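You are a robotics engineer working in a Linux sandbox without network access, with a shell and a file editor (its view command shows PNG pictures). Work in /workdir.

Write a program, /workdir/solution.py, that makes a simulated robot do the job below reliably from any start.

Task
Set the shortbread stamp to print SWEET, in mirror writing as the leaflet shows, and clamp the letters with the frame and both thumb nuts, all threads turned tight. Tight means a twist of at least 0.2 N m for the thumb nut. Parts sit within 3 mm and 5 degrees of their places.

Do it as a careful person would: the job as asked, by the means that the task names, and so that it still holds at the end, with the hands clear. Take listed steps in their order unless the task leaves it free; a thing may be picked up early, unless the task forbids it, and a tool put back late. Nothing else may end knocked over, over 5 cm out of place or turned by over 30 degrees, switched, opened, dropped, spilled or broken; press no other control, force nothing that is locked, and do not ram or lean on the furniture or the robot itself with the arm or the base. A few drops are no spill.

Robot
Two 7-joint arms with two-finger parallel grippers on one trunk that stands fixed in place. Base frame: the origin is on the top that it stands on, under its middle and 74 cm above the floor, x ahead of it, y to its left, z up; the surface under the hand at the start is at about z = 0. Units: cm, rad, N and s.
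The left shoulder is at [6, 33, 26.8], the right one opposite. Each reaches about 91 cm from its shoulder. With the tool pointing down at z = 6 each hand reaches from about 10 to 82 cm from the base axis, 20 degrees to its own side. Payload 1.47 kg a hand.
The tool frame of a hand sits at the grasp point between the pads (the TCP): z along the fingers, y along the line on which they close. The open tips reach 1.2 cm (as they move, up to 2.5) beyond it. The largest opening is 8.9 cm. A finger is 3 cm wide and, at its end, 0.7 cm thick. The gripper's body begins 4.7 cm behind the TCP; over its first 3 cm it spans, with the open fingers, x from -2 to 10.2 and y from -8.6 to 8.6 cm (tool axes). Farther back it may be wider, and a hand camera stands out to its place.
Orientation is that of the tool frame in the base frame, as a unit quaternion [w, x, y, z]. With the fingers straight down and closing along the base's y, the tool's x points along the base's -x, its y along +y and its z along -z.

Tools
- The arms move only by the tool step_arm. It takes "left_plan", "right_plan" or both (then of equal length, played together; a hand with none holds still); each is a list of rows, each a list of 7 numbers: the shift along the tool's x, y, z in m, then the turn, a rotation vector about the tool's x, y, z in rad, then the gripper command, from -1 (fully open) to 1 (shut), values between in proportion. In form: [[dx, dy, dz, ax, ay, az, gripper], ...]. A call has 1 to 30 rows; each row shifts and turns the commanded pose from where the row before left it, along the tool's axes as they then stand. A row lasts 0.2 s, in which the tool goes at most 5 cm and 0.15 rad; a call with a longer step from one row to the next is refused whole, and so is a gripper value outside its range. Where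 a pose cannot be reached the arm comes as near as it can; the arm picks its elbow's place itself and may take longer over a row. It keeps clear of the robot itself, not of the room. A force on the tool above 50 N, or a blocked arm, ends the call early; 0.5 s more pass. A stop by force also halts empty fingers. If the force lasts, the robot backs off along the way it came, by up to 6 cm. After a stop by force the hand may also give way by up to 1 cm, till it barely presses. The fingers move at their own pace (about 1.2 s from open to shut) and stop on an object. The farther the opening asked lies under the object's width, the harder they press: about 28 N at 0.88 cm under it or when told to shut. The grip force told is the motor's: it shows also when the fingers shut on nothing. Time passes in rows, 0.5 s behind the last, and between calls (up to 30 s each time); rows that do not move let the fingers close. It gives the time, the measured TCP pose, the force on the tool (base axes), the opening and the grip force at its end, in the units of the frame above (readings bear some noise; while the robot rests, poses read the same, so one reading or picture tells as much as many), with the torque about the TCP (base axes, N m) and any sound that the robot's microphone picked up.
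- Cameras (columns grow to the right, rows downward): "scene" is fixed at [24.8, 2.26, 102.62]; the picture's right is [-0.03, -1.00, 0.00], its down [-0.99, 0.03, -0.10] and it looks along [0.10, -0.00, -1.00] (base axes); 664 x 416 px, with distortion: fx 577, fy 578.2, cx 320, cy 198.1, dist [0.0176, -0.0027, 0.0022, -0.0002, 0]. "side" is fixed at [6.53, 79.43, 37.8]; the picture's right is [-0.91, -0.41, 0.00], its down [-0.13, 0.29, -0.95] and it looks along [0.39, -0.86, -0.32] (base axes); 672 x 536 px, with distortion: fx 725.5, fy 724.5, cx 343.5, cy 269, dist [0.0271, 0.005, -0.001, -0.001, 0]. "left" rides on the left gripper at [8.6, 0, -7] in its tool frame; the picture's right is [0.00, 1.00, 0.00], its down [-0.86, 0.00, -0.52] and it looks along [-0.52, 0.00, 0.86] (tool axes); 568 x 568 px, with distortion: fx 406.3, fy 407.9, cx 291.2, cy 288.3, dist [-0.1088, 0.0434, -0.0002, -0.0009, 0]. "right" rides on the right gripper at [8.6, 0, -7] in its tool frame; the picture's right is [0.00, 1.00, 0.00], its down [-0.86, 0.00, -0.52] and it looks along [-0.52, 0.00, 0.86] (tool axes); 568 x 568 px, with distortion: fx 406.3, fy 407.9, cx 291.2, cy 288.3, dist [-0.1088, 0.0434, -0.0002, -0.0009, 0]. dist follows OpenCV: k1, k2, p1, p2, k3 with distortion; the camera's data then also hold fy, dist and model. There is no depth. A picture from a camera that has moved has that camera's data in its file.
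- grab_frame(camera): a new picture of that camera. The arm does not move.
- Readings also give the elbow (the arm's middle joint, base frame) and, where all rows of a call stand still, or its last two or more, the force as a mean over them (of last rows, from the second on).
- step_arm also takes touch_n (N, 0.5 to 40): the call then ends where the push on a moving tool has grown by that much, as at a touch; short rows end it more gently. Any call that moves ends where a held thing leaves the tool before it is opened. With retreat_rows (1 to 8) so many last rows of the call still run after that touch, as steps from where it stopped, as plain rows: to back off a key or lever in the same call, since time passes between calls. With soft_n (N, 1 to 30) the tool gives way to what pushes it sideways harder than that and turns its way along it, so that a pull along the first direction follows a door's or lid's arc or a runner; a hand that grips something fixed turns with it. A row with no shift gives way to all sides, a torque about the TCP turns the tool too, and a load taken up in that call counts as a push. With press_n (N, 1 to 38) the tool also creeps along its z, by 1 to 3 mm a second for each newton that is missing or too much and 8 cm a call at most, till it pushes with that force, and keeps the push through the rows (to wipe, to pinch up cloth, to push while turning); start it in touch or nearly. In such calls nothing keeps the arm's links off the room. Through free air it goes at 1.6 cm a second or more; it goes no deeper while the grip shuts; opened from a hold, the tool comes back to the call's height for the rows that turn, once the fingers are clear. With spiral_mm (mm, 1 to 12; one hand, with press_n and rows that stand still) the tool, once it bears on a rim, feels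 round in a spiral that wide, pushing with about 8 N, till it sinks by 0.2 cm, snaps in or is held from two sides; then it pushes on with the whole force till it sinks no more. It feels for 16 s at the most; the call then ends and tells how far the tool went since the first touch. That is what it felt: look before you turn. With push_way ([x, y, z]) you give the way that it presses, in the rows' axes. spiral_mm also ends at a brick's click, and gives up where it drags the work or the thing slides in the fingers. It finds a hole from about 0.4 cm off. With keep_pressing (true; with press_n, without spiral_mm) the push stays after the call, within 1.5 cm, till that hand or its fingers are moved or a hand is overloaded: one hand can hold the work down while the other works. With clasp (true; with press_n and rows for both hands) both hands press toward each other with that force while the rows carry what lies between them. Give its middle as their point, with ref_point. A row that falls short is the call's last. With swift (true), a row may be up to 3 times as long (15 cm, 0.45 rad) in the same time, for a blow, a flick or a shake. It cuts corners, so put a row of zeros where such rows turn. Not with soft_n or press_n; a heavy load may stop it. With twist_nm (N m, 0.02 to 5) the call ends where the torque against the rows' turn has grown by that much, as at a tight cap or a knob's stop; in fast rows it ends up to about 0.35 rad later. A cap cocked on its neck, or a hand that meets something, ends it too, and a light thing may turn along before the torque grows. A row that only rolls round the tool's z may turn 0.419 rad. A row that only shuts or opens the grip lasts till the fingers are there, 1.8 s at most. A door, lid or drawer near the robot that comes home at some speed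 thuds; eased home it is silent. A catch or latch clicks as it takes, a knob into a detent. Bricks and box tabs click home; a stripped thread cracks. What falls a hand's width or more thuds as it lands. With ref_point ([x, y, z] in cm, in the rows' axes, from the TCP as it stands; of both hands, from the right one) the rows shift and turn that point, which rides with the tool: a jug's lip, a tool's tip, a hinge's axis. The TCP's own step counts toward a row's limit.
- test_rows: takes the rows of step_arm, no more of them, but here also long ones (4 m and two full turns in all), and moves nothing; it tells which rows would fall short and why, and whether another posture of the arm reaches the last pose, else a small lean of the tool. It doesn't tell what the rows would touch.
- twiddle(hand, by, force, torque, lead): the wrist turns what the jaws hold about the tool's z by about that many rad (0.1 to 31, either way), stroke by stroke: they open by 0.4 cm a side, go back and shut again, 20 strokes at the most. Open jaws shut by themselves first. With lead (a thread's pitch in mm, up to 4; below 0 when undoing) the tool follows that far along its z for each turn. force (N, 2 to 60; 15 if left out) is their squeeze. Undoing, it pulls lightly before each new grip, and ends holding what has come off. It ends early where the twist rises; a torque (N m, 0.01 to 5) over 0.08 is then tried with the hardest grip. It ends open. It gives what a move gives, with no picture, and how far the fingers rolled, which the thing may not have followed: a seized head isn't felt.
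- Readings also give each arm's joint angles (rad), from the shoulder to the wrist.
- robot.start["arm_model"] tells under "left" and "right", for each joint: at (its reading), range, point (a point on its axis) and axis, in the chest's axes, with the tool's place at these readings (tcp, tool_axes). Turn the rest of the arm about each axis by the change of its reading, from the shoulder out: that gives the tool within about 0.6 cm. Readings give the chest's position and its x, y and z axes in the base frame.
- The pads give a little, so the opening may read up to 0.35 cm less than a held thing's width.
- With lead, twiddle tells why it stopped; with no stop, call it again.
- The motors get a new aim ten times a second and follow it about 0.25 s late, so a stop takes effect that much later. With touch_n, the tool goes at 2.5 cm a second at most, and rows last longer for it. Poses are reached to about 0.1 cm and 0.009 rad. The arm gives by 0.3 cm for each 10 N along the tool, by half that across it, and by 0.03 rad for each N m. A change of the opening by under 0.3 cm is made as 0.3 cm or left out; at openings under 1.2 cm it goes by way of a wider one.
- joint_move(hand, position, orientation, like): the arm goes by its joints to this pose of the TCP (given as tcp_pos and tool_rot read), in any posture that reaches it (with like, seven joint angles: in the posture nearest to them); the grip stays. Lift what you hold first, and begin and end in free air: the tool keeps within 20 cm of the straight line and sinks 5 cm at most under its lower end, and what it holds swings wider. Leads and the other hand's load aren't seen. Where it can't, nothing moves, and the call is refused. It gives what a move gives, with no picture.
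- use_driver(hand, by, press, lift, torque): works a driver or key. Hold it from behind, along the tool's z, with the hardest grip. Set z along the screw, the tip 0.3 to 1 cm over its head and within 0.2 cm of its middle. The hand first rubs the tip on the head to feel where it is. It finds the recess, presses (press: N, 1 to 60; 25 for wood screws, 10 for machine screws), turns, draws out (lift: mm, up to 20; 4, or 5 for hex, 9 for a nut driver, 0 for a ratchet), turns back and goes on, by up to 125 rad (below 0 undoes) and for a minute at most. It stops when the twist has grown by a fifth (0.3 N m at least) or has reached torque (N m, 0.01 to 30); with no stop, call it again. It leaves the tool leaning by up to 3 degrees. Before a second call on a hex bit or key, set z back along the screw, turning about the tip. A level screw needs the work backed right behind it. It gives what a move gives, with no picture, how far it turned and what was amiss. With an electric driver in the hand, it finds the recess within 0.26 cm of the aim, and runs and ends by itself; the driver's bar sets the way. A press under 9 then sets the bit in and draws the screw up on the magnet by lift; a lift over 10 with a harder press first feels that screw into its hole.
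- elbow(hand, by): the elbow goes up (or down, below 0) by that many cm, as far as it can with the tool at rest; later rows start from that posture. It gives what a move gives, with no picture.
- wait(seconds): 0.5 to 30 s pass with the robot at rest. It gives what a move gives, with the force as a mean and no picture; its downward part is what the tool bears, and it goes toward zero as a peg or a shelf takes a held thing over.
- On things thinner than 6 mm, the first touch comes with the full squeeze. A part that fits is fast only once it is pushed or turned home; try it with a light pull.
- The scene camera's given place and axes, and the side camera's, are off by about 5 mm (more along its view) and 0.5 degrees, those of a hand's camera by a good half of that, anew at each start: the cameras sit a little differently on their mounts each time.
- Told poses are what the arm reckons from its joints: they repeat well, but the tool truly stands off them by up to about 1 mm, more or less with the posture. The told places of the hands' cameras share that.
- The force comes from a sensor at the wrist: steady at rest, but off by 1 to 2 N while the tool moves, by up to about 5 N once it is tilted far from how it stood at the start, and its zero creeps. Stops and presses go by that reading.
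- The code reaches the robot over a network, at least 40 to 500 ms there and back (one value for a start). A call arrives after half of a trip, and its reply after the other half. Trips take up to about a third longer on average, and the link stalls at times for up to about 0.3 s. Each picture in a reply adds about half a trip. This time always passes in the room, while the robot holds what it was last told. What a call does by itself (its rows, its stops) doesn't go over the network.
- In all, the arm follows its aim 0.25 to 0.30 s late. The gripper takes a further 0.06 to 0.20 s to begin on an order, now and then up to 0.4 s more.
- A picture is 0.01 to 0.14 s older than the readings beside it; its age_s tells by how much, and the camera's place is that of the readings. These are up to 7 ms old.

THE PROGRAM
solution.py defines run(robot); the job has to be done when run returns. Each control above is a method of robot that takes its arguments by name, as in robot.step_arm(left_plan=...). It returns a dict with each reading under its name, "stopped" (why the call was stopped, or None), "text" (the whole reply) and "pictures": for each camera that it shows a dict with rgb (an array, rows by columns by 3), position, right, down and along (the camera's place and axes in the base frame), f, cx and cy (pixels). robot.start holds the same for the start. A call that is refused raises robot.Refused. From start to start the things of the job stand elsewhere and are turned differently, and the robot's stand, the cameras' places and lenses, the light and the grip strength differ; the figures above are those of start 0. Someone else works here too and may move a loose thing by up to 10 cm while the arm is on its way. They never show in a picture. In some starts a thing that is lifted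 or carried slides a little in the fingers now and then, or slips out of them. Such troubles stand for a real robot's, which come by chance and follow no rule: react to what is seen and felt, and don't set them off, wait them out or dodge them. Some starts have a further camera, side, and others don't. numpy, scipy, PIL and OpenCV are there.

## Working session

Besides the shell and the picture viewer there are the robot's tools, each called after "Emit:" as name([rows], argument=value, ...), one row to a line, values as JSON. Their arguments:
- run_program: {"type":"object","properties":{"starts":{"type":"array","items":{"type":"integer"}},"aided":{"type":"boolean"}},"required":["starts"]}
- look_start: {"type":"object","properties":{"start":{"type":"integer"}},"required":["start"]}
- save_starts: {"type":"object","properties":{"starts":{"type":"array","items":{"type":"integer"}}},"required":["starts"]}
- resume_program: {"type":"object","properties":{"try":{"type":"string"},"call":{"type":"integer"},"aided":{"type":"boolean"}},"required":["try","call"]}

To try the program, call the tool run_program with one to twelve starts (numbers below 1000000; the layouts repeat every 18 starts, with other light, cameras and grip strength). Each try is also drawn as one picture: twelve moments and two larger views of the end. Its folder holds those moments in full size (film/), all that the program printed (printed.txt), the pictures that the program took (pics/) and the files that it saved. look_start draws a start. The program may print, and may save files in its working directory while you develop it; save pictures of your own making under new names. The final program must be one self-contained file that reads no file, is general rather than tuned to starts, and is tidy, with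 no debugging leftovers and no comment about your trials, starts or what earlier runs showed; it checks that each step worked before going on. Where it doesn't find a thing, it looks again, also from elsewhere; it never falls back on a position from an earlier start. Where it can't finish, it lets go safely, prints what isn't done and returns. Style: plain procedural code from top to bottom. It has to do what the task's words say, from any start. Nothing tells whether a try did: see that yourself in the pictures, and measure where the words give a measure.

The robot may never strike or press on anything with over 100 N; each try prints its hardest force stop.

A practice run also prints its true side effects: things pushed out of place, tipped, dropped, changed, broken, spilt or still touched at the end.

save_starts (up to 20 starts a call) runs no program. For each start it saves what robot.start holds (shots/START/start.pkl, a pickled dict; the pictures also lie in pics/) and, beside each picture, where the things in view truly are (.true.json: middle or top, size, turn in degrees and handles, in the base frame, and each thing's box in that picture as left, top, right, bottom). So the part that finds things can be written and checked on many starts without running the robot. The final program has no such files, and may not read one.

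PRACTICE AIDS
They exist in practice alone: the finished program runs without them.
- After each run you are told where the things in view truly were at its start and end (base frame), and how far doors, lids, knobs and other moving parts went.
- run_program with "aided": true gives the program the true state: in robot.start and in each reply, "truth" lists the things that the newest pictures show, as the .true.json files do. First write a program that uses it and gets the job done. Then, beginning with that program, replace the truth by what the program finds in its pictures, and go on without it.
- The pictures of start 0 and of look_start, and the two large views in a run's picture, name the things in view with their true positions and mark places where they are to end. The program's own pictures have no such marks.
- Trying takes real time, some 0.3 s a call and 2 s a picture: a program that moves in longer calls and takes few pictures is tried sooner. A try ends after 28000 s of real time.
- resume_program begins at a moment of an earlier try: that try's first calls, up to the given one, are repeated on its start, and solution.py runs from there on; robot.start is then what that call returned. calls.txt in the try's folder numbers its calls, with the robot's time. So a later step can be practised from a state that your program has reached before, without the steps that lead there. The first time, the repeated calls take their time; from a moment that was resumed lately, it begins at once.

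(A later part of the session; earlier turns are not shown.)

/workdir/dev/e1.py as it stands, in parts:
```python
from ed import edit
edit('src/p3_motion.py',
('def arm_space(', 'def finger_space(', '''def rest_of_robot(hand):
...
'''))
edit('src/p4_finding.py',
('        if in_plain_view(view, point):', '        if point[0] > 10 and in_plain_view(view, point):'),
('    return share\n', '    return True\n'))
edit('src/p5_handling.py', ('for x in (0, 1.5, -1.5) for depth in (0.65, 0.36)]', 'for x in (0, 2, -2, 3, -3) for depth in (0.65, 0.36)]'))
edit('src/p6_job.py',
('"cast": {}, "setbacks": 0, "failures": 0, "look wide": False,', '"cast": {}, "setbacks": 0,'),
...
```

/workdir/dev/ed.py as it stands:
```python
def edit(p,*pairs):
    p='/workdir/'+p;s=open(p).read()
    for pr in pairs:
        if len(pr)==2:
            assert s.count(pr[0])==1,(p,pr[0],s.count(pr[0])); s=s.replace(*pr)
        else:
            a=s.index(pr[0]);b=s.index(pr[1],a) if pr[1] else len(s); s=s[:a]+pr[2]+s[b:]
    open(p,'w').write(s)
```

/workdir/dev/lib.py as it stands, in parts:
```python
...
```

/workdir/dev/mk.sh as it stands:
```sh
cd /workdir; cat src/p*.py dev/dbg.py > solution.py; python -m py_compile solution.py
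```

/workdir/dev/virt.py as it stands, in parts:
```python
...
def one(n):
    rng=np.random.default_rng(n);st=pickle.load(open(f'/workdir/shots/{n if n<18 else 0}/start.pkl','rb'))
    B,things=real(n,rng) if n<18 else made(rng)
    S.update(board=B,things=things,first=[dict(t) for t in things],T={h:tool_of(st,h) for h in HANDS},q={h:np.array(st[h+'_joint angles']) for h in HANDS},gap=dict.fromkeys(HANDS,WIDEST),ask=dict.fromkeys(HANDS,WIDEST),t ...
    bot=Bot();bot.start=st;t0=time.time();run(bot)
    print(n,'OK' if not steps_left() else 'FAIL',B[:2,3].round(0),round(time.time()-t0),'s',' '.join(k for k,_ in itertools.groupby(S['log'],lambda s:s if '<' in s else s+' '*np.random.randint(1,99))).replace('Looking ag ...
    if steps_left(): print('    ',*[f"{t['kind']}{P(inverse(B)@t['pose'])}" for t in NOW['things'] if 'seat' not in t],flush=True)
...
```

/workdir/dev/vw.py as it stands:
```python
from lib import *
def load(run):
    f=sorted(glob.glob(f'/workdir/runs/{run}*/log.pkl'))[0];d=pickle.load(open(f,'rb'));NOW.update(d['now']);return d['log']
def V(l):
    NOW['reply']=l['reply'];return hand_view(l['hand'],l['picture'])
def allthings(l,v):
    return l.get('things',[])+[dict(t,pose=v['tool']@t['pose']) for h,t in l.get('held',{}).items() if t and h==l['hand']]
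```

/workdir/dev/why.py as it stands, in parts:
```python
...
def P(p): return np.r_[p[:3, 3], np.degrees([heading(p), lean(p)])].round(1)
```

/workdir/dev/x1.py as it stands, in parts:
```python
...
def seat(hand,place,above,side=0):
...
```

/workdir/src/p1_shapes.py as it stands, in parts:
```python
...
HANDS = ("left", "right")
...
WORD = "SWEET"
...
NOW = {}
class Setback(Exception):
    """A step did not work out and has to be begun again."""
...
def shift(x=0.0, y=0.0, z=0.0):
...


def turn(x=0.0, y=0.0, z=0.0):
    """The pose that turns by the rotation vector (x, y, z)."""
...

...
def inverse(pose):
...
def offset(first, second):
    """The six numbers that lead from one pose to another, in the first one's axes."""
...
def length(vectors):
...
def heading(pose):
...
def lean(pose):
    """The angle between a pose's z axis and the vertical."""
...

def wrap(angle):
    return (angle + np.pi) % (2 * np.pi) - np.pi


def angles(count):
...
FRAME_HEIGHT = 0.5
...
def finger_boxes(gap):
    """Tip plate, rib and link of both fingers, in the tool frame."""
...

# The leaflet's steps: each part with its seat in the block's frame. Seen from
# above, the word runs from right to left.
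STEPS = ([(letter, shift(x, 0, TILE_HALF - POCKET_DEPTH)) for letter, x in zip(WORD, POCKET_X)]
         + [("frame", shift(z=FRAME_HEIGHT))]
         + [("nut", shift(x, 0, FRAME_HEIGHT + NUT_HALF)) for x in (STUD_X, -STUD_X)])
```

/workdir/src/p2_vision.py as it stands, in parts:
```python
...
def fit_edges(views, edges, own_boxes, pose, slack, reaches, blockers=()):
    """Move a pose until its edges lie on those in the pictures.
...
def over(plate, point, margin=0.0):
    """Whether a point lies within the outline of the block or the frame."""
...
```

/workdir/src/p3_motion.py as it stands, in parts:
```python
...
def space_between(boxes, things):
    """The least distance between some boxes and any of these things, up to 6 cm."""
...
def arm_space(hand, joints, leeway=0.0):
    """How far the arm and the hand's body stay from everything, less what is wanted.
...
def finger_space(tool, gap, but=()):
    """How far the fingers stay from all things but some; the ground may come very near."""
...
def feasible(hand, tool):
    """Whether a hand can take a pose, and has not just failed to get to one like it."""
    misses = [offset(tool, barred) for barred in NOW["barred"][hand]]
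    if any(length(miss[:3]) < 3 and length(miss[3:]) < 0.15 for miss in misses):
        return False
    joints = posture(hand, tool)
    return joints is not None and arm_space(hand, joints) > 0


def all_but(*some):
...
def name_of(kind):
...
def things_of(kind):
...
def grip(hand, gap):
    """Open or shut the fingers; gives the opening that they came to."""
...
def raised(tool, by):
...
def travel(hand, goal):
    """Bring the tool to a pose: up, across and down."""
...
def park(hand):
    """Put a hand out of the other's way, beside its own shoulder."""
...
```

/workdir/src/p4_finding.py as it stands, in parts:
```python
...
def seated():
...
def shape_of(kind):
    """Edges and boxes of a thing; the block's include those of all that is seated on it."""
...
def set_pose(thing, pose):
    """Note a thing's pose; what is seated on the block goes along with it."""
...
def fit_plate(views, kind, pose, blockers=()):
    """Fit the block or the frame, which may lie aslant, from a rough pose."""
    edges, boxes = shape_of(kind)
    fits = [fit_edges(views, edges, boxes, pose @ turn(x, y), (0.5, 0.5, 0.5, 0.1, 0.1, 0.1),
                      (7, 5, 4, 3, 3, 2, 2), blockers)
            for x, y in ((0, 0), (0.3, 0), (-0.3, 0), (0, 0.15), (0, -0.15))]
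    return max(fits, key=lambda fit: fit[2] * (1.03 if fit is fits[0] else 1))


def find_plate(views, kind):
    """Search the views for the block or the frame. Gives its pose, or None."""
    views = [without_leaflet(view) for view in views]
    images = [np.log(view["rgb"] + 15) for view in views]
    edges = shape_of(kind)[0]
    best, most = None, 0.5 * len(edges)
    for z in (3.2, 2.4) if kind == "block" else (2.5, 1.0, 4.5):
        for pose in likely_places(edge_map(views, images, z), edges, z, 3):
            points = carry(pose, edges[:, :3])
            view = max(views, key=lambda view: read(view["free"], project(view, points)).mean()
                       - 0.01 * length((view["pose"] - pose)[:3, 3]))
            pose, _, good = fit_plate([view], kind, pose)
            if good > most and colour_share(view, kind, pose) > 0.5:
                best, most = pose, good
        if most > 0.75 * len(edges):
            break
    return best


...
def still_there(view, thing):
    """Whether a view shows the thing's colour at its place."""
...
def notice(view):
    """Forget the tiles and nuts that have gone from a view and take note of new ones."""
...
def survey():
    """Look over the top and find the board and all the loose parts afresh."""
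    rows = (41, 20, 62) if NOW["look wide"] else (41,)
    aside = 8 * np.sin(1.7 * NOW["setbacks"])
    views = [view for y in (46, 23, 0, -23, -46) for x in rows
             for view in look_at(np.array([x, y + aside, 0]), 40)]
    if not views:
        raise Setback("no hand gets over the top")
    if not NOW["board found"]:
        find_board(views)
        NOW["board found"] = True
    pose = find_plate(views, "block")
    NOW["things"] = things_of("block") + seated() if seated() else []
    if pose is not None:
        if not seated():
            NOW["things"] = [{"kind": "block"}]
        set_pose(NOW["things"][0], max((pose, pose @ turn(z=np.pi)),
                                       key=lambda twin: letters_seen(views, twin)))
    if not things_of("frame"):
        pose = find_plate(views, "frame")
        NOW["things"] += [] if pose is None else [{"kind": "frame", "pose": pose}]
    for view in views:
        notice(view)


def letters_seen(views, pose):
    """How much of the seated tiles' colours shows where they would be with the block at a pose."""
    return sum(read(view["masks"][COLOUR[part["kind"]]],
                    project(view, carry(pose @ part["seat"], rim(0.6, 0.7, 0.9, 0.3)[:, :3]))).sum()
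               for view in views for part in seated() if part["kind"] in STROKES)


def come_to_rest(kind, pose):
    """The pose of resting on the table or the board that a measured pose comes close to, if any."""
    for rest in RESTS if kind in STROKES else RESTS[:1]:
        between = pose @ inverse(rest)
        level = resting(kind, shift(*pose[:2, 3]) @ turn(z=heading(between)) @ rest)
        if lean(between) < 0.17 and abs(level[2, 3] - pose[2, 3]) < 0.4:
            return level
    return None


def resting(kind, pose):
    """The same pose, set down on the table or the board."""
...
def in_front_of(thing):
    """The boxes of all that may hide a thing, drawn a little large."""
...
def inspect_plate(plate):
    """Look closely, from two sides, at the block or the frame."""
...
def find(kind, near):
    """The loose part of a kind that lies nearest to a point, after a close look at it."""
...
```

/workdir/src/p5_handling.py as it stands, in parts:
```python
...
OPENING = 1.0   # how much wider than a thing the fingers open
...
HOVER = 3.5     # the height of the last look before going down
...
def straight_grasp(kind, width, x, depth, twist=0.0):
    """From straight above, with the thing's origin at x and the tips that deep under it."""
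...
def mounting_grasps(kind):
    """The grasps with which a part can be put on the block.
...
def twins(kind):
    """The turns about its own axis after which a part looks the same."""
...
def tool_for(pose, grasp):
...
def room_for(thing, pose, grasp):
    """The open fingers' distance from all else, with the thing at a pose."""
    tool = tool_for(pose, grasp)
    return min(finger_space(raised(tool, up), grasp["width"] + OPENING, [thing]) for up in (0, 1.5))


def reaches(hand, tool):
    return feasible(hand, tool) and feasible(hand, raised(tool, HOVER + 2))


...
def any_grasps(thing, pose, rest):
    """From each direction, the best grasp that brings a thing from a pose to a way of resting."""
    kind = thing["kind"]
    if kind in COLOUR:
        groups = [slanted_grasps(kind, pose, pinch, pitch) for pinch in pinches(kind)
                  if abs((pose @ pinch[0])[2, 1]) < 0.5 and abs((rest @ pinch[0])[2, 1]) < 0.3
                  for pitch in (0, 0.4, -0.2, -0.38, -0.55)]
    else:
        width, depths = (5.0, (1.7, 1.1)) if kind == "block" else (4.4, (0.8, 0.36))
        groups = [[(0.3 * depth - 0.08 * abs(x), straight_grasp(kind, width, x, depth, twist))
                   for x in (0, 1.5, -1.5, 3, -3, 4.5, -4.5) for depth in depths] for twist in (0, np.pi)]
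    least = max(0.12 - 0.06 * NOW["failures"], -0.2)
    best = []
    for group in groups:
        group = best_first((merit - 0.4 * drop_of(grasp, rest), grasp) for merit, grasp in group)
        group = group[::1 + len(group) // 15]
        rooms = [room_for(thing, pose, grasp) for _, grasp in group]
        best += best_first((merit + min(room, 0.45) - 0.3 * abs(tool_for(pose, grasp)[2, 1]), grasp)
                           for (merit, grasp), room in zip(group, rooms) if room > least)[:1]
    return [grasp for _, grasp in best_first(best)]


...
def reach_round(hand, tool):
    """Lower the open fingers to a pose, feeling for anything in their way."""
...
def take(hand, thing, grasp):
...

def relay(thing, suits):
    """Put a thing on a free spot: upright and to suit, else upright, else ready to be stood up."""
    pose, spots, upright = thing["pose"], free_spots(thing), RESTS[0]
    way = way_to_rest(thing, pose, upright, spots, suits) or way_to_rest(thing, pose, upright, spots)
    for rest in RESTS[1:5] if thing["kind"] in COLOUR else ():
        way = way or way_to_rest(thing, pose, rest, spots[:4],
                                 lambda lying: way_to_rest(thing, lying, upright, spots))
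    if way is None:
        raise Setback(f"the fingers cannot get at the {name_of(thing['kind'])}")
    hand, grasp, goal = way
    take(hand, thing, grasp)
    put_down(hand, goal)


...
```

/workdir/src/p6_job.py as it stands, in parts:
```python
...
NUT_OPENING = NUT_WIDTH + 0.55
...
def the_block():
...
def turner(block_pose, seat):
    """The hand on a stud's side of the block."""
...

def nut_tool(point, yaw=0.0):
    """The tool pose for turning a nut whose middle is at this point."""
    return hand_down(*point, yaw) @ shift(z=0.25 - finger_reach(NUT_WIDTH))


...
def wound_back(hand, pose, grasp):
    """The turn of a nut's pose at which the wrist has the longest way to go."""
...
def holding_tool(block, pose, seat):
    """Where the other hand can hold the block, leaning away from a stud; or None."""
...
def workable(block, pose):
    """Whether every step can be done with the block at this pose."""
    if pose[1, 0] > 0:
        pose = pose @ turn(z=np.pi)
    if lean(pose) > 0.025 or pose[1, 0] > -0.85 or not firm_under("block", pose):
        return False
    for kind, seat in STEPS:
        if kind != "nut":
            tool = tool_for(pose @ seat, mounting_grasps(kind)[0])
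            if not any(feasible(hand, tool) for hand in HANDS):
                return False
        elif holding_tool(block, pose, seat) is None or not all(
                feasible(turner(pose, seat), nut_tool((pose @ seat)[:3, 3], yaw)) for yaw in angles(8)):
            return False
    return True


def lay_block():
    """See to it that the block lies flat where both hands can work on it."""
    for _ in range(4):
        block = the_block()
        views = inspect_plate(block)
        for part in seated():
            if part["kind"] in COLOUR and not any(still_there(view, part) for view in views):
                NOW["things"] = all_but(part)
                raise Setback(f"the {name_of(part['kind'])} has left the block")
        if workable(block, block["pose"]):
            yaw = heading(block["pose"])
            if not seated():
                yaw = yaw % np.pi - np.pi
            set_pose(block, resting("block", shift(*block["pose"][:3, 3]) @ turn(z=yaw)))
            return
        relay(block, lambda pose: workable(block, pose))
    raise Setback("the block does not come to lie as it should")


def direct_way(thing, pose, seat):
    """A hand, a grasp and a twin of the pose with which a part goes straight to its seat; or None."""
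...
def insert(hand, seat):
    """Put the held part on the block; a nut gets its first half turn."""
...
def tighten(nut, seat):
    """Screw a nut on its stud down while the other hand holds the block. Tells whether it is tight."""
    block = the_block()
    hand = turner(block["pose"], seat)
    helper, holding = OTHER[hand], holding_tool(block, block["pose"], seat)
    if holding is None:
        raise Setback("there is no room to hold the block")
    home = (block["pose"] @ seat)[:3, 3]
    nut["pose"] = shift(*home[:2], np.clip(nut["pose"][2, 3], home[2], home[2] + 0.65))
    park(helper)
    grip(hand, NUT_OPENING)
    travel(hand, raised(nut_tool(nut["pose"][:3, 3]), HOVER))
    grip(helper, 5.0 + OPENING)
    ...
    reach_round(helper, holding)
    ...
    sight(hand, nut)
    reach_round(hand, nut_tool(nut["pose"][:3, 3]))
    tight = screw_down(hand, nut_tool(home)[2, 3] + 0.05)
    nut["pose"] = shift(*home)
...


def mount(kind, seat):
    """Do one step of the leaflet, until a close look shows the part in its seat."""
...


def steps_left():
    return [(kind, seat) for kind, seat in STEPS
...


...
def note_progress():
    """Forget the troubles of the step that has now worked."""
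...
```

View /workdir/dev/m1.png

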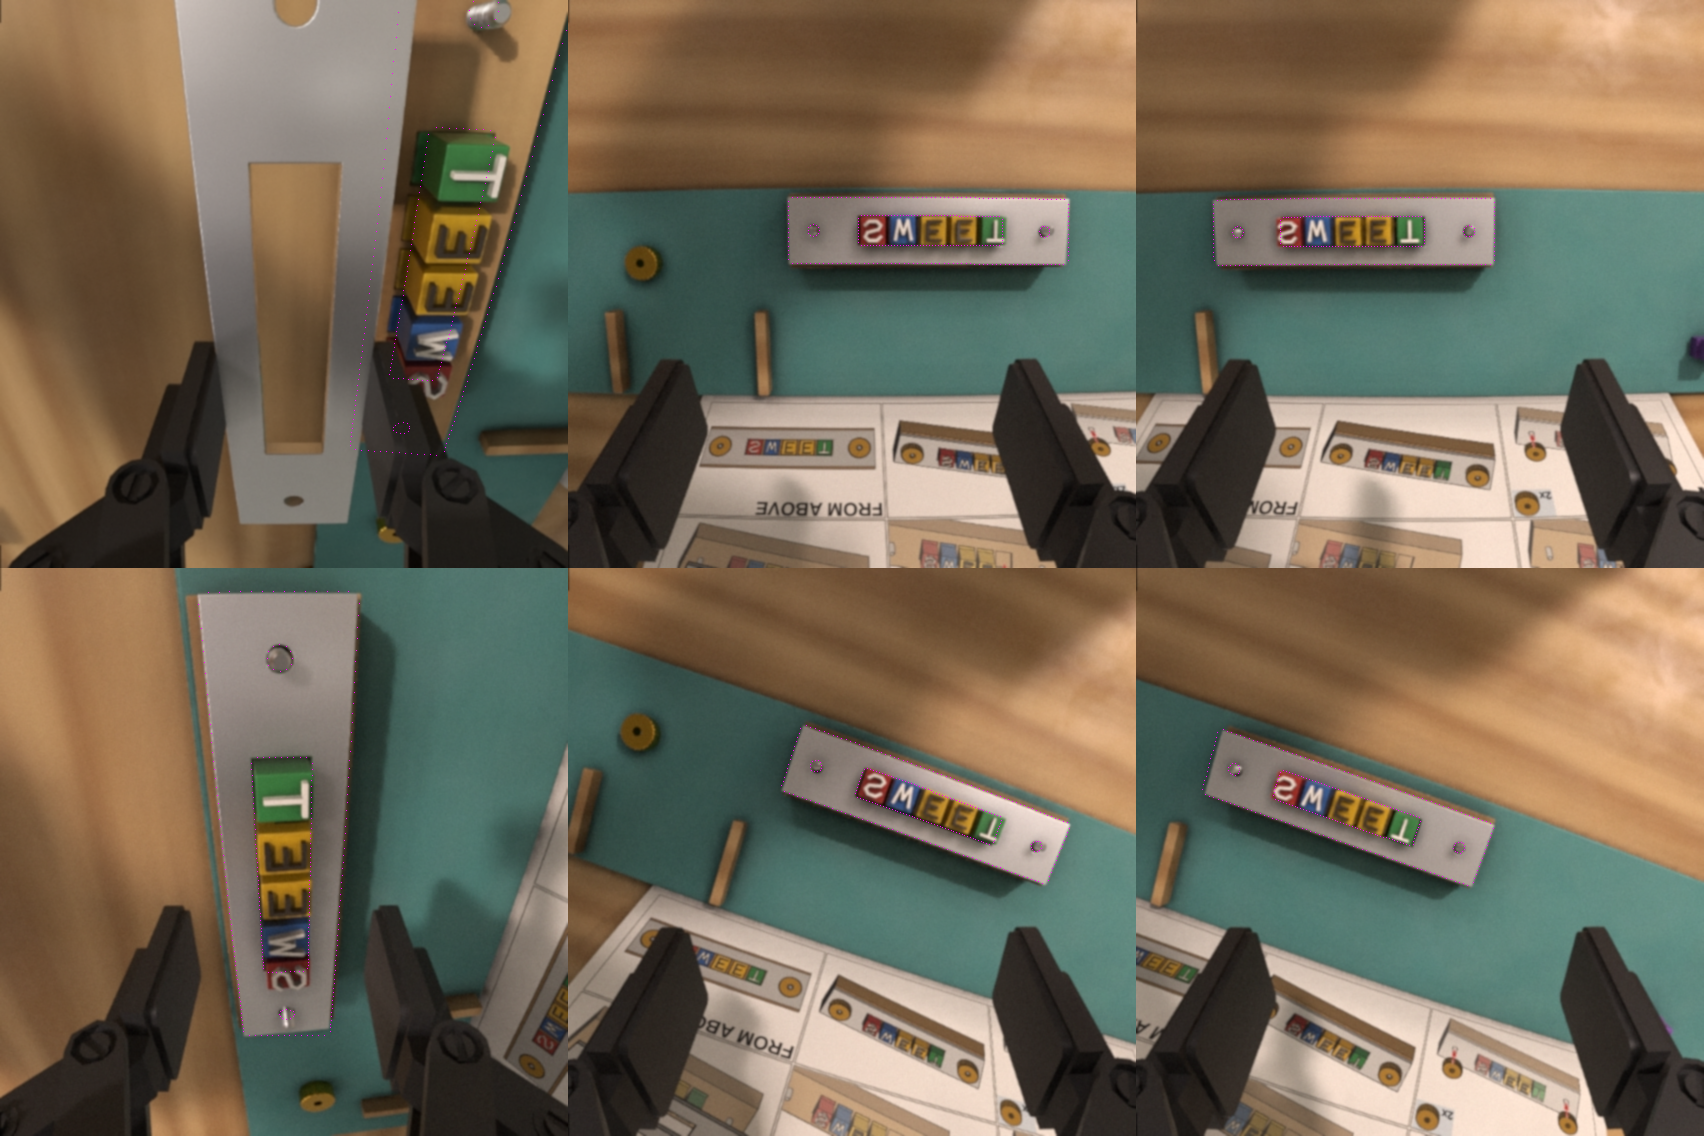

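```bash
cd /workdir/dev && cat > t20.py <<'E'
from why import *
import gc
for f in sorted(glob.glob(f'/workdir/runs/{sys.argv[1]}*/log.pkl')):
    run=f.split('/')[-2];d=pickle.load(open(f,'rb'));NOW.update(d['now']);L=d['log'];i=0
    while i<len(L)-1:
        l=L[i]
        if not(l['tag'].endswith('inspect_plate') and L[i+1]['tag']==l['tag']): i+=1;continue
        k='block' if 'lay_block' in l['tag'] else 'frame';views=[V(l),V(L[i+1])];NOW['things']=l['things'];NOW['held']=l['held'];p=things_of(k)[0]
        tr=[t for t in l['truth'] if k in t['name']];B=in_front_of(p)
        pose,share,good=fit_plate(views,k,p['pose'],B);e,b=shape_of(k)
        lv=fit_edges(views,e,b,shift(*p['pose'][:3,3])@turn(z=heading(p['pose'])),(.5,.5,.5,1e-4,1e-4,.1),(7,5,4,3,3,2,2),B)
        print(run[:3],run[9:],i,k,len(seated()),'tilt',tr and tr[0]['tilt'],'free',np.degrees([pose[2,1],pose[2,0]]).round(1),'z',pose[2,3].round(2),lv[0][2,3].round(2),round(share,2),good,'ratio',round(lv[2]/max(good,1),2),flush=True);i+=2
E
export OMP_NUM_THREADS=1 OPENBLAS_NUM_THREADS=1; (python t20.py 016 > /tmp/a.txt &); python t20.py 017 > /tmp/b.txt; sleep 20; cat /tmp/a.txt /tmp/b.txt | wc -l;  cat /tmp/a.txt /tmp/b.txt | sed 's/  */ /g; s/\[ /[/' | awk '{r=$9; gsub(/[\[-]/,"",r); if ($7!="0" || $NF<0.97 || r+0>1.0) print}'
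```

```text
137
016 14 5 block 0 tilt 10 free [10.3 0.6] z 2.91 2.84 0.97 695 ratio 0.86
016 15 5 block 0 tilt 4 free [-0.2 -4.2] z 3.04 2.96 0.98 699 ratio 0.77
016 2 55 block 6 tilt 0 free [0.2 0.7] z 3.1 3.13 0.87 598 ratio 0.94
016 3 5 block 0 tilt 5 free [2.9 3.6] z 3.07 3.02 0.97 695 ratio 0.8
016 412 62 frame 5 tilt 0 free [0.2 0.4] z 0.43 0.39 1.0 583 ratio 0.96
016 8 5 block 0 tilt 4 free [0.5 -4.4] z 2.97 2.91 0.98 702 ratio 0.73
017 11 53 frame 5 tilt 0 free [1.6 -0.1] z 3.72 3.7 0.98 465 ratio 1.0
017 545 45 frame 5 tilt 0 free [5.8 0.3] z 3.78 3.9 0.92 403 ratio 0.98
017 545 53 block 5 tilt 0 free [13.1 0.3] z 3.28 2.97 0.84 334 ratio 0.8
017 545 61 block 5 tilt 0 free [2.3 1.5] z 2.81 3.16 0.62 177 ratio 0.88
017 545 68 block 4 tilt 0 free [18.2 0.1] z 1.49 0.72 0.85 164 ratio 0.81
017 545 75 block 3 tilt 0 free [17.7 0.9] z 1.7 1.2 0.76 167 ratio 0.84
017 547 5 block 0 tilt 4 free [2.9 -3.7] z 3.13 3.12 0.99 712 ratio 0.77
017 552 5 block 0 tilt 4 free [1.7 4. ] z 3.1 3.08 0.99 711 ratio 0.74
017 554 5 block 0 tilt 10 free [10.1 0.9] z 2.87 2.75 0.99 710 ratio 0.85
017 554 12 block 0 tilt 10 free [9.8 0.8] z 2.86 2.79 0.97 695 ratio 0.85
017 554 19 block 0 tilt 10 free [10.3 1. ] z 2.89 2.9 1.0 715 ratio 0.76
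017 554 26 block 0 tilt 10 free [10.5 0.8] z 2.93 2.91 0.98 700 ratio 0.79
017 554 33 block 0 tilt 10 free [10.7 0.9] z 2.92 2.85 0.98 701 ratio 0.81
017 557 72 block 6 tilt 90 free [8. 5.4] z 2.41 3.18 0.43 256 ratio 1.17
017 557 79 block 6 tilt 90 free [-19.3 -0.7] z 3.17 2.87 0.42 253 ratio 1.11
```

```bash
cd /workdir/dev && python - <<'E'
from ed import edit
edit('src/p1_shapes.py',
('''STEPS = (''','''FRAME_SEAT = shift(z=FRAME_HEIGHT)
STEPS = ('''),
('''("frame", shift(z=FRAME_HEIGHT))''','''("frame", FRAME_SEAT)'''),
('''# The leaflet's steps: each part with its seat in the block's frame. Seen from
# above, the word runs from right to left.
FRAME_SEAT = shift(z=FRAME_HEIGHT)
''','''FRAME_SEAT = shift(z=FRAME_HEIGHT)
# The leaflet's steps: each part with its seat in the block's axes. Seen from
# above, the word runs from right to left.
'''))
edit('src/p4_finding.py',
('''    """Fit the block or the frame, which may''','def find_plate','''    """Fit the block or the frame from a rough pose. It counts as level unless a slant fits much better."""
    edges, boxes = shape_of(kind)
    starts = [(levelled(pose), 1e-4)]
    starts += [(pose @ turn(x, y), 0.1) for x, y in ((0, 0), (0.3, 0), (-0.3, 0), (0, 0.15), (0, -0.15))]
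    fits = [fit_edges(views, edges, boxes, start, (0.5, 0.5, 0.5, slant, slant, 0.1),
                      (7, 5, 4, 3, 3, 2, 2), blockers) for start, slant in starts]
    return fits[np.argmax(np.multiply([fit[2] for fit in fits], (1.12, 1.03, 1, 1, 1, 1)))]


'''),
('''    pose = find_plate(views, "block")
''','def letters_seen','''    NOW["things"] = things_of("block") + seated() if seated() else []
    pose = None if things_of("frame") else find_plate(views, "frame")
    if pose is not None:
        frame = {"kind": "frame", "pose": pose}
        # Only the block can hold the frame level at that height.
        if (len(seated()) == len(WORD) and lean(pose) < 0.03
                and come_to_rest("block", pose @ inverse(FRAME_SEAT)) is not None):
            frame["seat"] = FRAME_SEAT
        NOW["things"].append(frame)
    pose = find_plate(views, "block")
    if pose is not None:
        if not seated():
            NOW["things"].append({"kind": "block"})
        set_pose(things_of("block")[0],
                 max((pose, pose @ turn(z=np.pi)), key=lambda twin: letters_seen(views, twin)))
    for view in views:
        notice(view)


'''),
('''resting(kind, shift(*pose[:2, 3]) @ turn(z=heading(between)) @ rest)''','''resting(kind, levelled(between) @ rest)'''))
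edit('src/p1_shapes.py',('''def wrap(''','''def levelled(pose):
    return shift(*pose[:3, 3]) @ turn(z=heading(pose))


def wrap('''))
edit('src/p5_handling.py',
('''    """The open fingers' distance''','def reaches','''    """The fingers' distance from all else as they come down and shut, with the thing at a pose."""
    tool = tool_for(pose, grasp)
    shut = space_between(tool @ finger_boxes(grasp["width"]), all_but(thing)) + 0.15
    return min(shut, *(finger_space(raised(tool, up), grasp["width"] + OPENING, [thing]) for up in (0, 1.5)))


'''),
('''        groups = [[(0.3 * depth''','    least =','''        groups = [[(0.3 * depth - 0.08 * abs(x), straight_grasp(kind, width, x, depth, twist))
                   for depth in depths] for x in (0, 1.5, -1.5, 3, -3, 4.5, -4.5) for twist in (0, np.pi)]
'''))
edit('src/p3_motion.py',('''arm_space(hand, joints) > 0''','''arm_space(hand, joints, min(NOW["failures"], 4)) > 0'''))
edit('src/p6_job.py',
('''    for _ in range(4):
        block = the_block()
        views = inspect_plate(block)
''','        if workable(block, block["pose"]):','''    block = the_block()
    for frame in things_of("frame"):
        if "seat" not in frame and over(block, frame["pose"][:3, 3], 1.5):
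            inspect_plate(frame)
            relay(frame)
            raise Setback("the frame hid the block")
    for _ in range(4):
        views = inspect_plate(block)
        # Once the frame is on, nothing can drop out.
        for part in seated() if len(seated()) <= len(WORD) else ():
            if not any(still_there(view, part) for view in views):
                NOW["things"] = all_but(part)
                raise Setback(f"the {name_of(part['kind'])} has left the block")
'''),
('''def mount(kind, seat):''','def steps_left','''def in_seat(kind, miss):
    """Whether a part that is seen this far off its seat is in it; a nut only has to be on its stud."""
    if kind == "nut":
        return length(miss[:2]) < 0.6 and length(miss[3:5]) < 0.4
    if kind == "frame":
        return (np.abs(miss) < (0.3, 0.3, 0.55, 0.15, 0.03, 0.03)).all()
    return length(miss[:2]) < 0.3 and abs(miss[2]) < 0.42 and length(miss[3:]) < 0.15


def bring(thing, seat):
    """Put a part on its seat or, where no hand can do that at once, to where one can."""
    upright = lean(thing["pose"]) < 0.03 and thing.get("level", True)
    way = direct_way(thing, thing["pose"], seat) if upright else None
    if way is None:
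        relay(thing, lambda pose: direct_way(thing, pose, seat) is not None)
    else:
        hand, grasp, thing["pose"] = way
        take(hand, thing, grasp)
        insert(hand, seat)


def mount(kind, seat):
    """Do one step of the leaflet, until a close look shows the part in its seat."""
    tight = False
    for _ in range(7):
        thing = find(kind, (the_block()["pose"] @ seat)[:3, 3])
        place = the_block()["pose"] @ seat
        miss = min((offset(place, thing["pose"] @ twin) for twin in twins(kind)),
                   key=lambda miss: abs(miss[5]))
        if not in_seat(kind, miss):
            bring(thing, seat)
        elif kind == "nut" and (not tight or miss[2] > 0.25):
            tight = tighten(thing, seat)
        else:
            thing.update(pose=place, seat=seat)
            return
    raise Setback(f"the {name_of(kind)} does not go into its seat")


'''))
edit('src/p5_handling.py',('def relay(thing, suits):','def relay(thing, suits=None):'))
E
cat > t21.py <<'E'
from why import *
import lib
# replay every logged survey with the present code and compare block and frame with the truth
for f in sorted(glob.glob(f'/workdir/runs/{sys.argv[1]}*/log.pkl')):
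    run=f.split('/')[-2];d=pickle.load(open(f,'rb'));NOW.update(d['now']);L=d['log'];note_progress();n=0
    for k,g in itertools.groupby(range(len(L)),lambda i:L[i]['tag']=='survey'):
        if not k: continue
        g=list(g)[:15];n+=1
        if n>3: break
        views=[V(L[i]) for i in g];NOW['things']=L[g[0]]['things'];NOW['held']=dict.fromkeys(HANDS);it=iter([views]);lib.look_at=lambda *a:next(it,[])
        survey();out=[]
        for kind in('block','frame'):
            tr=[t for i in g for t in L[i]['truth'] if kind in t['name']][-1];me=things_of(kind)
            if not me: out.append(kind+' MISSING');continue
            p=me[0]['pose'];e=length(p[:2,3]-tr['centre'][:2]);dl=np.degrees(lean(p))-tr['tilt']
            if e>.35 or abs(dl)>3 or (kind=='frame' and 'seat' in me[0] and not any(t['kind']=='frame' and 'seat' in t for t in L[g[0]]['things'])): out.append(f"{kind} {P(p)} {'seat' in me[0]} true {tr['centre']} {tr['tilt']}")
        print(run[:3],run[9:],g[0],*out,flush=True)
E
export OMP_NUM_THREADS=1 OPENBLAS_NUM_THREADS=1; (timeout 560 python t21.py 016 > /tmp/a.txt 2>&1 &); timeout 560 python t21.py 017 > /tmp/b.txt 2>&1; cat /tmp/a.txt /tmp/b.txt | wc -l;  cat /tmp/a.txt /tmp/b.txt | sed 's/  */ /g' | awk 'NF>3'
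```

```text
48
016 15 0 block [ 36. 8.1 2.9 -178.2 0. ] False true [36.1, 7.9, 2.6] 4
016 3 0 block [ 36.6 7.3 3. -41. 0. ] False true [36.7, 7.4, 2.7] 5
017 545 48 frame [ 40.9 16.3 3.8 -89.9 0. ] True true [41.0, 16.3, 3.5] 0
017 545 56 frame [ 41. 16.4 3.8 -89.9 0. ] True true [41.0, 16.3, 3.5] 0
017 547 0 block [ 35.8 15.2 3.1 -153. 0. ] False true [36.0, 15.3, 2.7] 4
017 552 0 block [ 36.4 7.9 2.9 -17.1 0. ] False true [36.5, 7.9, 2.7] 4
017 557 67 block [ 34.4 -17.7 2.7 -80.6 16.2] False true [34.0, -17.8, 2.5] 90 frame [ 34.5 -17.6 3.2 -80.6 16.2] True true [32.9, -17.8, 2.4] 90
```

```bash
cd /workdir/dev && export OMP_NUM_THREADS=1 OPENBLAS_NUM_THREADS=1; (timeout 570 python virt.py 0-18 300-340 > /tmp/va.txt 2>&1 &) ; timeout 570 python virt.py 340-390 > /tmp/vb.txt 2>&1; cat /tmp/va.txt /tmp/vb.txt | grep -c ' s '; head -18 /tmp/va.txt | cut -c1-150; cat /tmp/va.txt /tmp/vb.txt | sed 's/  */ /g' | grep -E '<|no|^ |Error' | cut -c1-400
```

```text
21
0 OK [46. -1.] 20 s S:l                                                                  W:r                                                          
1 OK [45. 20.] 31 s b:l~                                                                           b:l~                                               
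2 OK [45. 10.] 46 s b:l~                                                               b:l~                                                           
3 OK [46. 13.] 28 s b:r~                     b:r~                                                                                    <the fingers cann
4 OK [46. 19.] 34 s b:l~                 b:l~                    b:l~                                                     <the fingers cannot get at t
5 OK [45. 20.] 28 s b:l~            b:l~       <the fingers cannot get at the block.> S:l                W:l                        E:l               
6 OK [46. 10.] 34 s b:l~                                    b:l~         <the fingers cannot get at the block.> S:l                            W:l    
7 OK [45. 15.] 33 s b:l~                                                                                          b:l~                                
8 OK [45. 20.] 27 s b:l~                                                                                                   b:l~                       
9 FAIL [40. 15.] 133 s b:l~                                        b:l~       b:l~                                       <the fingers cannot get at th
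     S[-13.  -7.   1. 110.   0.] W[-32.  -4.   1.  74.   0.] E[-31.   1.   1. 167.   0.] E[ -3. -10.   0.  92.  90.] T[ -1.   4.   1. 175.   0.] frame
10 OK [45. 20.] 59 s b:l~                                                           b:l~               b:l~                                          <
11 OK [45. 10.] 34 s b:l~                                                  b:l~                                                           b:l~        
12 OK [46. 13.] 41 s b:l~                                b:l~                                                           b:l~                          
1 OK [45. 20.] 31 s b:l~ b:l~ b:l~ <the fingers cannot get at the block.> S:l W:l E:l~ E:l E:l T:l f:r n:r n:l 
2 OK [45. 10.] 46 s b:l~ b:l~ b:l~ <the fingers cannot get at the block.> S:l W:r E:l~ E:l E:l T:l f:r n:r~ n:r n:l 
3 OK [46. 13.] 28 s b:r~ b:r~ <the fingers cannot get at the block.> S:l W:l E:l E:l T:l f:r n:r n:l~ n:l 
4 OK [46. 19.] 34 s b:l~ b:l~ b:l~ <the fingers cannot get at the block.> S:l W:l~ W:l E:l E:l T:l~ T:l f:r n:r n:l 
5 OK [45. 20.] 28 s b:l~ b:l~ <the fingers cannot get at the block.> S:l W:l E:l E:l T:l f:r n:r n:l 
6 OK [46. 10.] 34 s b:l~ b:l~ <the fingers cannot get at the block.> S:l W:l E:l E:l T:l f:r n:r n:l 
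7 OK [45. 15.] 33 s b:l~ b:l~ b:l~ <the fingers cannot get at the block.> S:l W:l E:l E:l T:l f:r n:r n:l 
8 OK [45. 20.] 27 s b:l~ b:l~ b:l~ b:l~ <the block does not come to lie as it should.> S:l W:l E:l E:l T:l f:r n:r n:l 
9 FAIL [40. 15.] 133 s b:l~ b:l~ b:l~ <the fingers cannot get at the block.> b:l~ b:l~ <the fingers cannot get at the block.> b:l~ <the fingers cannot get at the block.> b:l~ <the fingers cannot get at the block.> b:l~ <the fingers cannot get at the block.> b:l~ <the fingers cannot get at the block.> b:l~ <the fingers cannot get at the block.> b:l~ <the fingers cannot get at the block.> <Not done:
 S[-13. -7. 1. 110. 0.] W[-32. -4. 1. 74. 0.] E[-31. 1. 1. 167. 0.] E[ -3. -10. 0. 92. 90.] T[ -1. 4. 1. 175. 0.] frame[22. 4. 2. 0. 0.] nut[ 35. -0. -0. 107. 0.] nut[34. -7. -0. 79. 0.] L[-24. 4. 1. 90. 0.] A[-29. -4. 1. 0. 0.] block[12. -5. 2. 0. 0.] block[-26. -14. 2. 180. 0.] block[ 12. -14. 2. 0. 0.] block[-14. -1. 2. 0. 0.]
10 OK [45. 20.] 59 s b:l~ b:l~ b:l~ <the fingers cannot get at the block.> S:l W:l~ W:l E:l E:l~ E:l T:l f:l n:r n:l 
11 OK [45. 10.] 34 s b:l~ b:l~ b:l~ <the fingers cannot get at the block.> S:l W:l E:r~ E:l E:l~ E:l T:l f:r n:r~ n:r n:l 
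12 OK [46. 13.] 41 s b:l~ b:l~ b:l~ <the fingers cannot get at the block.> S:l W:l E:l E:l T:l f:r n:r n:l 
340 OK [40. 11.] 100 s b:l~ <the fingers cannot get at the block.> b:l~ b:l~ b:l~ <the fingers cannot get at the block.> S:l~ S:l W:l~ W:l E:l~ E:l E:l T:l f:r n:r n:l noIK
341 OK [40. 10.] 47 s b:l~ b:l~ b:l~ <the fingers cannot get at the block.> S:l W:l~ W:l E:l~ E:l E:l~ E:l T:l f:r n:r n:r~ n:l 
342 FAIL [45. 9.] 191 s b:l~ <the fingers cannot get at the block.> b:l~ b:l~ b:l~ b:l~ <the block does not come to lie as it should.> b:l~ <the fingers cannot get at the block.> b:r~ <the fingers cannot get at the block.> b:l~ <the fingers cannot get at the block.> b:r~ <the fingers cannot get at the block.> b:l~ <the fingers cannot get at the block.> b:r~ <the fingers cannot get at the block.> <
 frame[22. 4. 2. 0. 0.] L[-24. 4. 1. 90. 0.] A[-29. -4. 1. 0. 0.] S[-43. -8. 1. -71. 0.] W[-13. 1. 1. -62. 0.] E[ -26. -5. 1. -175. 0.] E[ -5. -14. 1. 97. 0.] T[-16. 6. 1. 110. 0.] nut[ 2. 2. 1. 29. 0.] nut[ 24. -12. -0. -179. 0.] block[-24. -14. 2. 0. 0.] block[22. -5. 2. 0. 0.] block[-0. -5. 2. 0. 0.] block[ 10. -18. 2. 0. 0.]
343 OK [45. 20.] 21 s b:l~ b:l~ <the fingers cannot get at the block.> S:l W:l~ W:l E:l E:l T:l f:r n:r n:l 
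344 OK [40. 11.] 85 s b:l~ b:l~ b:l~ <the fingers cannot get at the block.> b:l~ <the fingers cannot get at the block.> b:r~ <the fingers cannot get at the block.> b:r~ <the fingers cannot get at the block.> S:l~90 S:r~ S:l W:l E:l E:l T:l f:r n:r n:l 
345 OK [40. 11.] 27 s b:l~ b:l~ <the fingers cannot get at the block.> S:l W:l~ W:l E:l E:l T:l~ T:l f:r n:r n:l noIK
346 OK [45. -1.] 37 s b:l~ b:l~ <the fingers cannot get at the block.> S:l W:l E:l E:l T:l~90 T:l~ T:l f:r n:r n:l 
347 OK [45. 0.] 57 s b:l~ b:l~ b:l~ <the fingers cannot get at the block.> S:l W:l E:l E:l~ E:l T:l f:r n:r n:l 
```

```bash
cd /workdir/dev && python - <<'E'
from ed import edit
edit('src/p6_job.py',
('''    block = the_block()
    for frame in things_of("frame"):
        if "seat" not in frame and over(block, frame''','''    for frame in things_of("frame"):
        if "seat" not in frame and over(the_block(), frame'''),
('''    for _ in range(4):
        views = inspect_plate(block)''','''    for _ in range(4):
        block = the_block()
        views = inspect_plate(block)'''),
('''def nut_tool(point, yaw=0.0):''','''def nut_tool(point, yaw):'''),
('''        elif holding_tool(block, pose, seat) is None or not all(''','''    return True


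def lay_block''','''        else:
            # The wrist rolls a little less than a full turn.
            turns = [feasible(turner(pose, seat), nut_tool((pose @ seat)[:3, 3], yaw)) for yaw in angles(8)]
            if sum(turns) < 7 or holding_tool(block, pose, seat) is None:
                return False
'''),
('''    park(helper)
    grip(hand, NUT_OPENING)
    travel(hand, raised(nut_tool(nut["pose"][:3, 3]), HOVER))''','''    yaw = heading(wound_back(hand, shift(*home), mounting_grasps("nut")[0]))
    park(helper)
    grip(hand, NUT_OPENING)
    travel(hand, raised(nut_tool(nut["pose"][:3, 3], yaw), HOVER))'''),
('''reach_round(hand, nut_tool(nut["pose"][:3, 3]))''','''reach_round(hand, nut_tool(nut["pose"][:3, 3], yaw))'''),
('''nut_tool(home)[2, 3]''','''nut_tool(home, yaw)[2, 3]'''))
edit('dev/virt.py',("' '.join(k for k,_ in","' '.join(k.strip() for k,_ in"))
E
export OMP_NUM_THREADS=1 OPENBLAS_NUM_THREADS=1; (timeout 570 python virt.py 0-18 300-340 > /tmp/va.txt 2>&1 &) ; timeout 570 python virt.py 340-390 > /tmp/vb.txt 2>&1; cat /tmp/va.txt /tmp/vb.txt | grep -c ' s '; head -18 /tmp/va.txt | cut -c1-120; cat /tmp/va.txt /tmp/vb.txt | sed 's/  */ /g' | grep -E '<|no|^ |Error' | cut -c1-250 | head -20
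```

```text
42
0 OK [46. -1.] 30 s S:l W:r E:l E:l T:r~ T:l f:r n:r n:r~ n:l
1 OK [45. 20.] 19 s b:l~ S:l W:l E:l E:l T:l f:r n:r n:l
2 OK [45. 10.] 23 s S:l W:r E:l~ E:l E:l T:l f:r n:r n:r~ n:l
3 OK [46. 13.] 21 s b:r~ S:l W:l E:l E:l T:l f:r n:l~ n:r n:l
4 OK [46. 19.] 18 s S:l W:l~ W:l E:l E:l T:l f:r n:r n:l
5 OK [45. 20.] 14 s b:l~ S:l W:l E:l E:l T:l f:r n:r n:l
6 OK [46. 10.] 12 s S:l W:l E:l E:l T:l f:r n:r n:l
7 OK [45. 15.] 17 s b:l~ S:l W:l E:l E:l T:l f:r n:r n:l
8 OK [45. 20.] 17 s b:l~ S:l W:l E:l E:l T:l f:r n:r n:l
9 OK [40. 15.] 41 s S:l W:l~ W:l E:l~ E:l E:l T:l f:r n:r~ n:r n:r~ n:l
10 OK [45. 20.] 26 s b:l~ S:l W:l~ W:l E:l~ E:l E:l T:l f:r n:r n:l
11 OK [45. 10.] 24 s b:l~ S:l W:l E:r~ E:l E:l~ E:l T:l f:r n:r n:r~ n:l
12 OK [46. 13.] 18 s b:l~ S:l W:l E:l E:l T:l f:r n:r n:l
13 OK [46. 14.] 20 s b:l~ S:l W:l E:r~ E:l E:l T:l f:r n:r n:l
14 OK [40. 20.] 30 s b:l~ S:l~ S:l W:l E:l~90 E:l~ E:l E:l T:l f:r n:r n:l
15 OK [46.  8.] 24 s b:l~ S:l W:l E:l E:l T:l f:r n:r n:l~ n:l
16 OK [45. 10.] 22 s S:l W:l~ W:l E:l E:l T:l f:r n:r n:l
17 OK [ 45. -20.] 41 s b:l~ S:r~ S:r W:r E:r E:l T:l f:r n:r~ n:r n:r~ n:l
300 OK [45. 10.] 27 s S:l~ S:l W:l E:l E:l~ E:l T:l f:r n:r n:l noIK
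345 OK [40. 11.] 33 s S:l W:l~ W:l E:l E:l T:l~ T:l f:r n:r n:l noIK
353 OK [45. 20.] 20 s b:l~ S:l W:l E:l E:l~ E:l T:l f:r n:r n:l noIK
```

```bash
cd /workdir && sh dev/mk.sh; df -h /workdir | tail -1
```

```text
/dev/vda        252G  7.1G   75G   9% /
```

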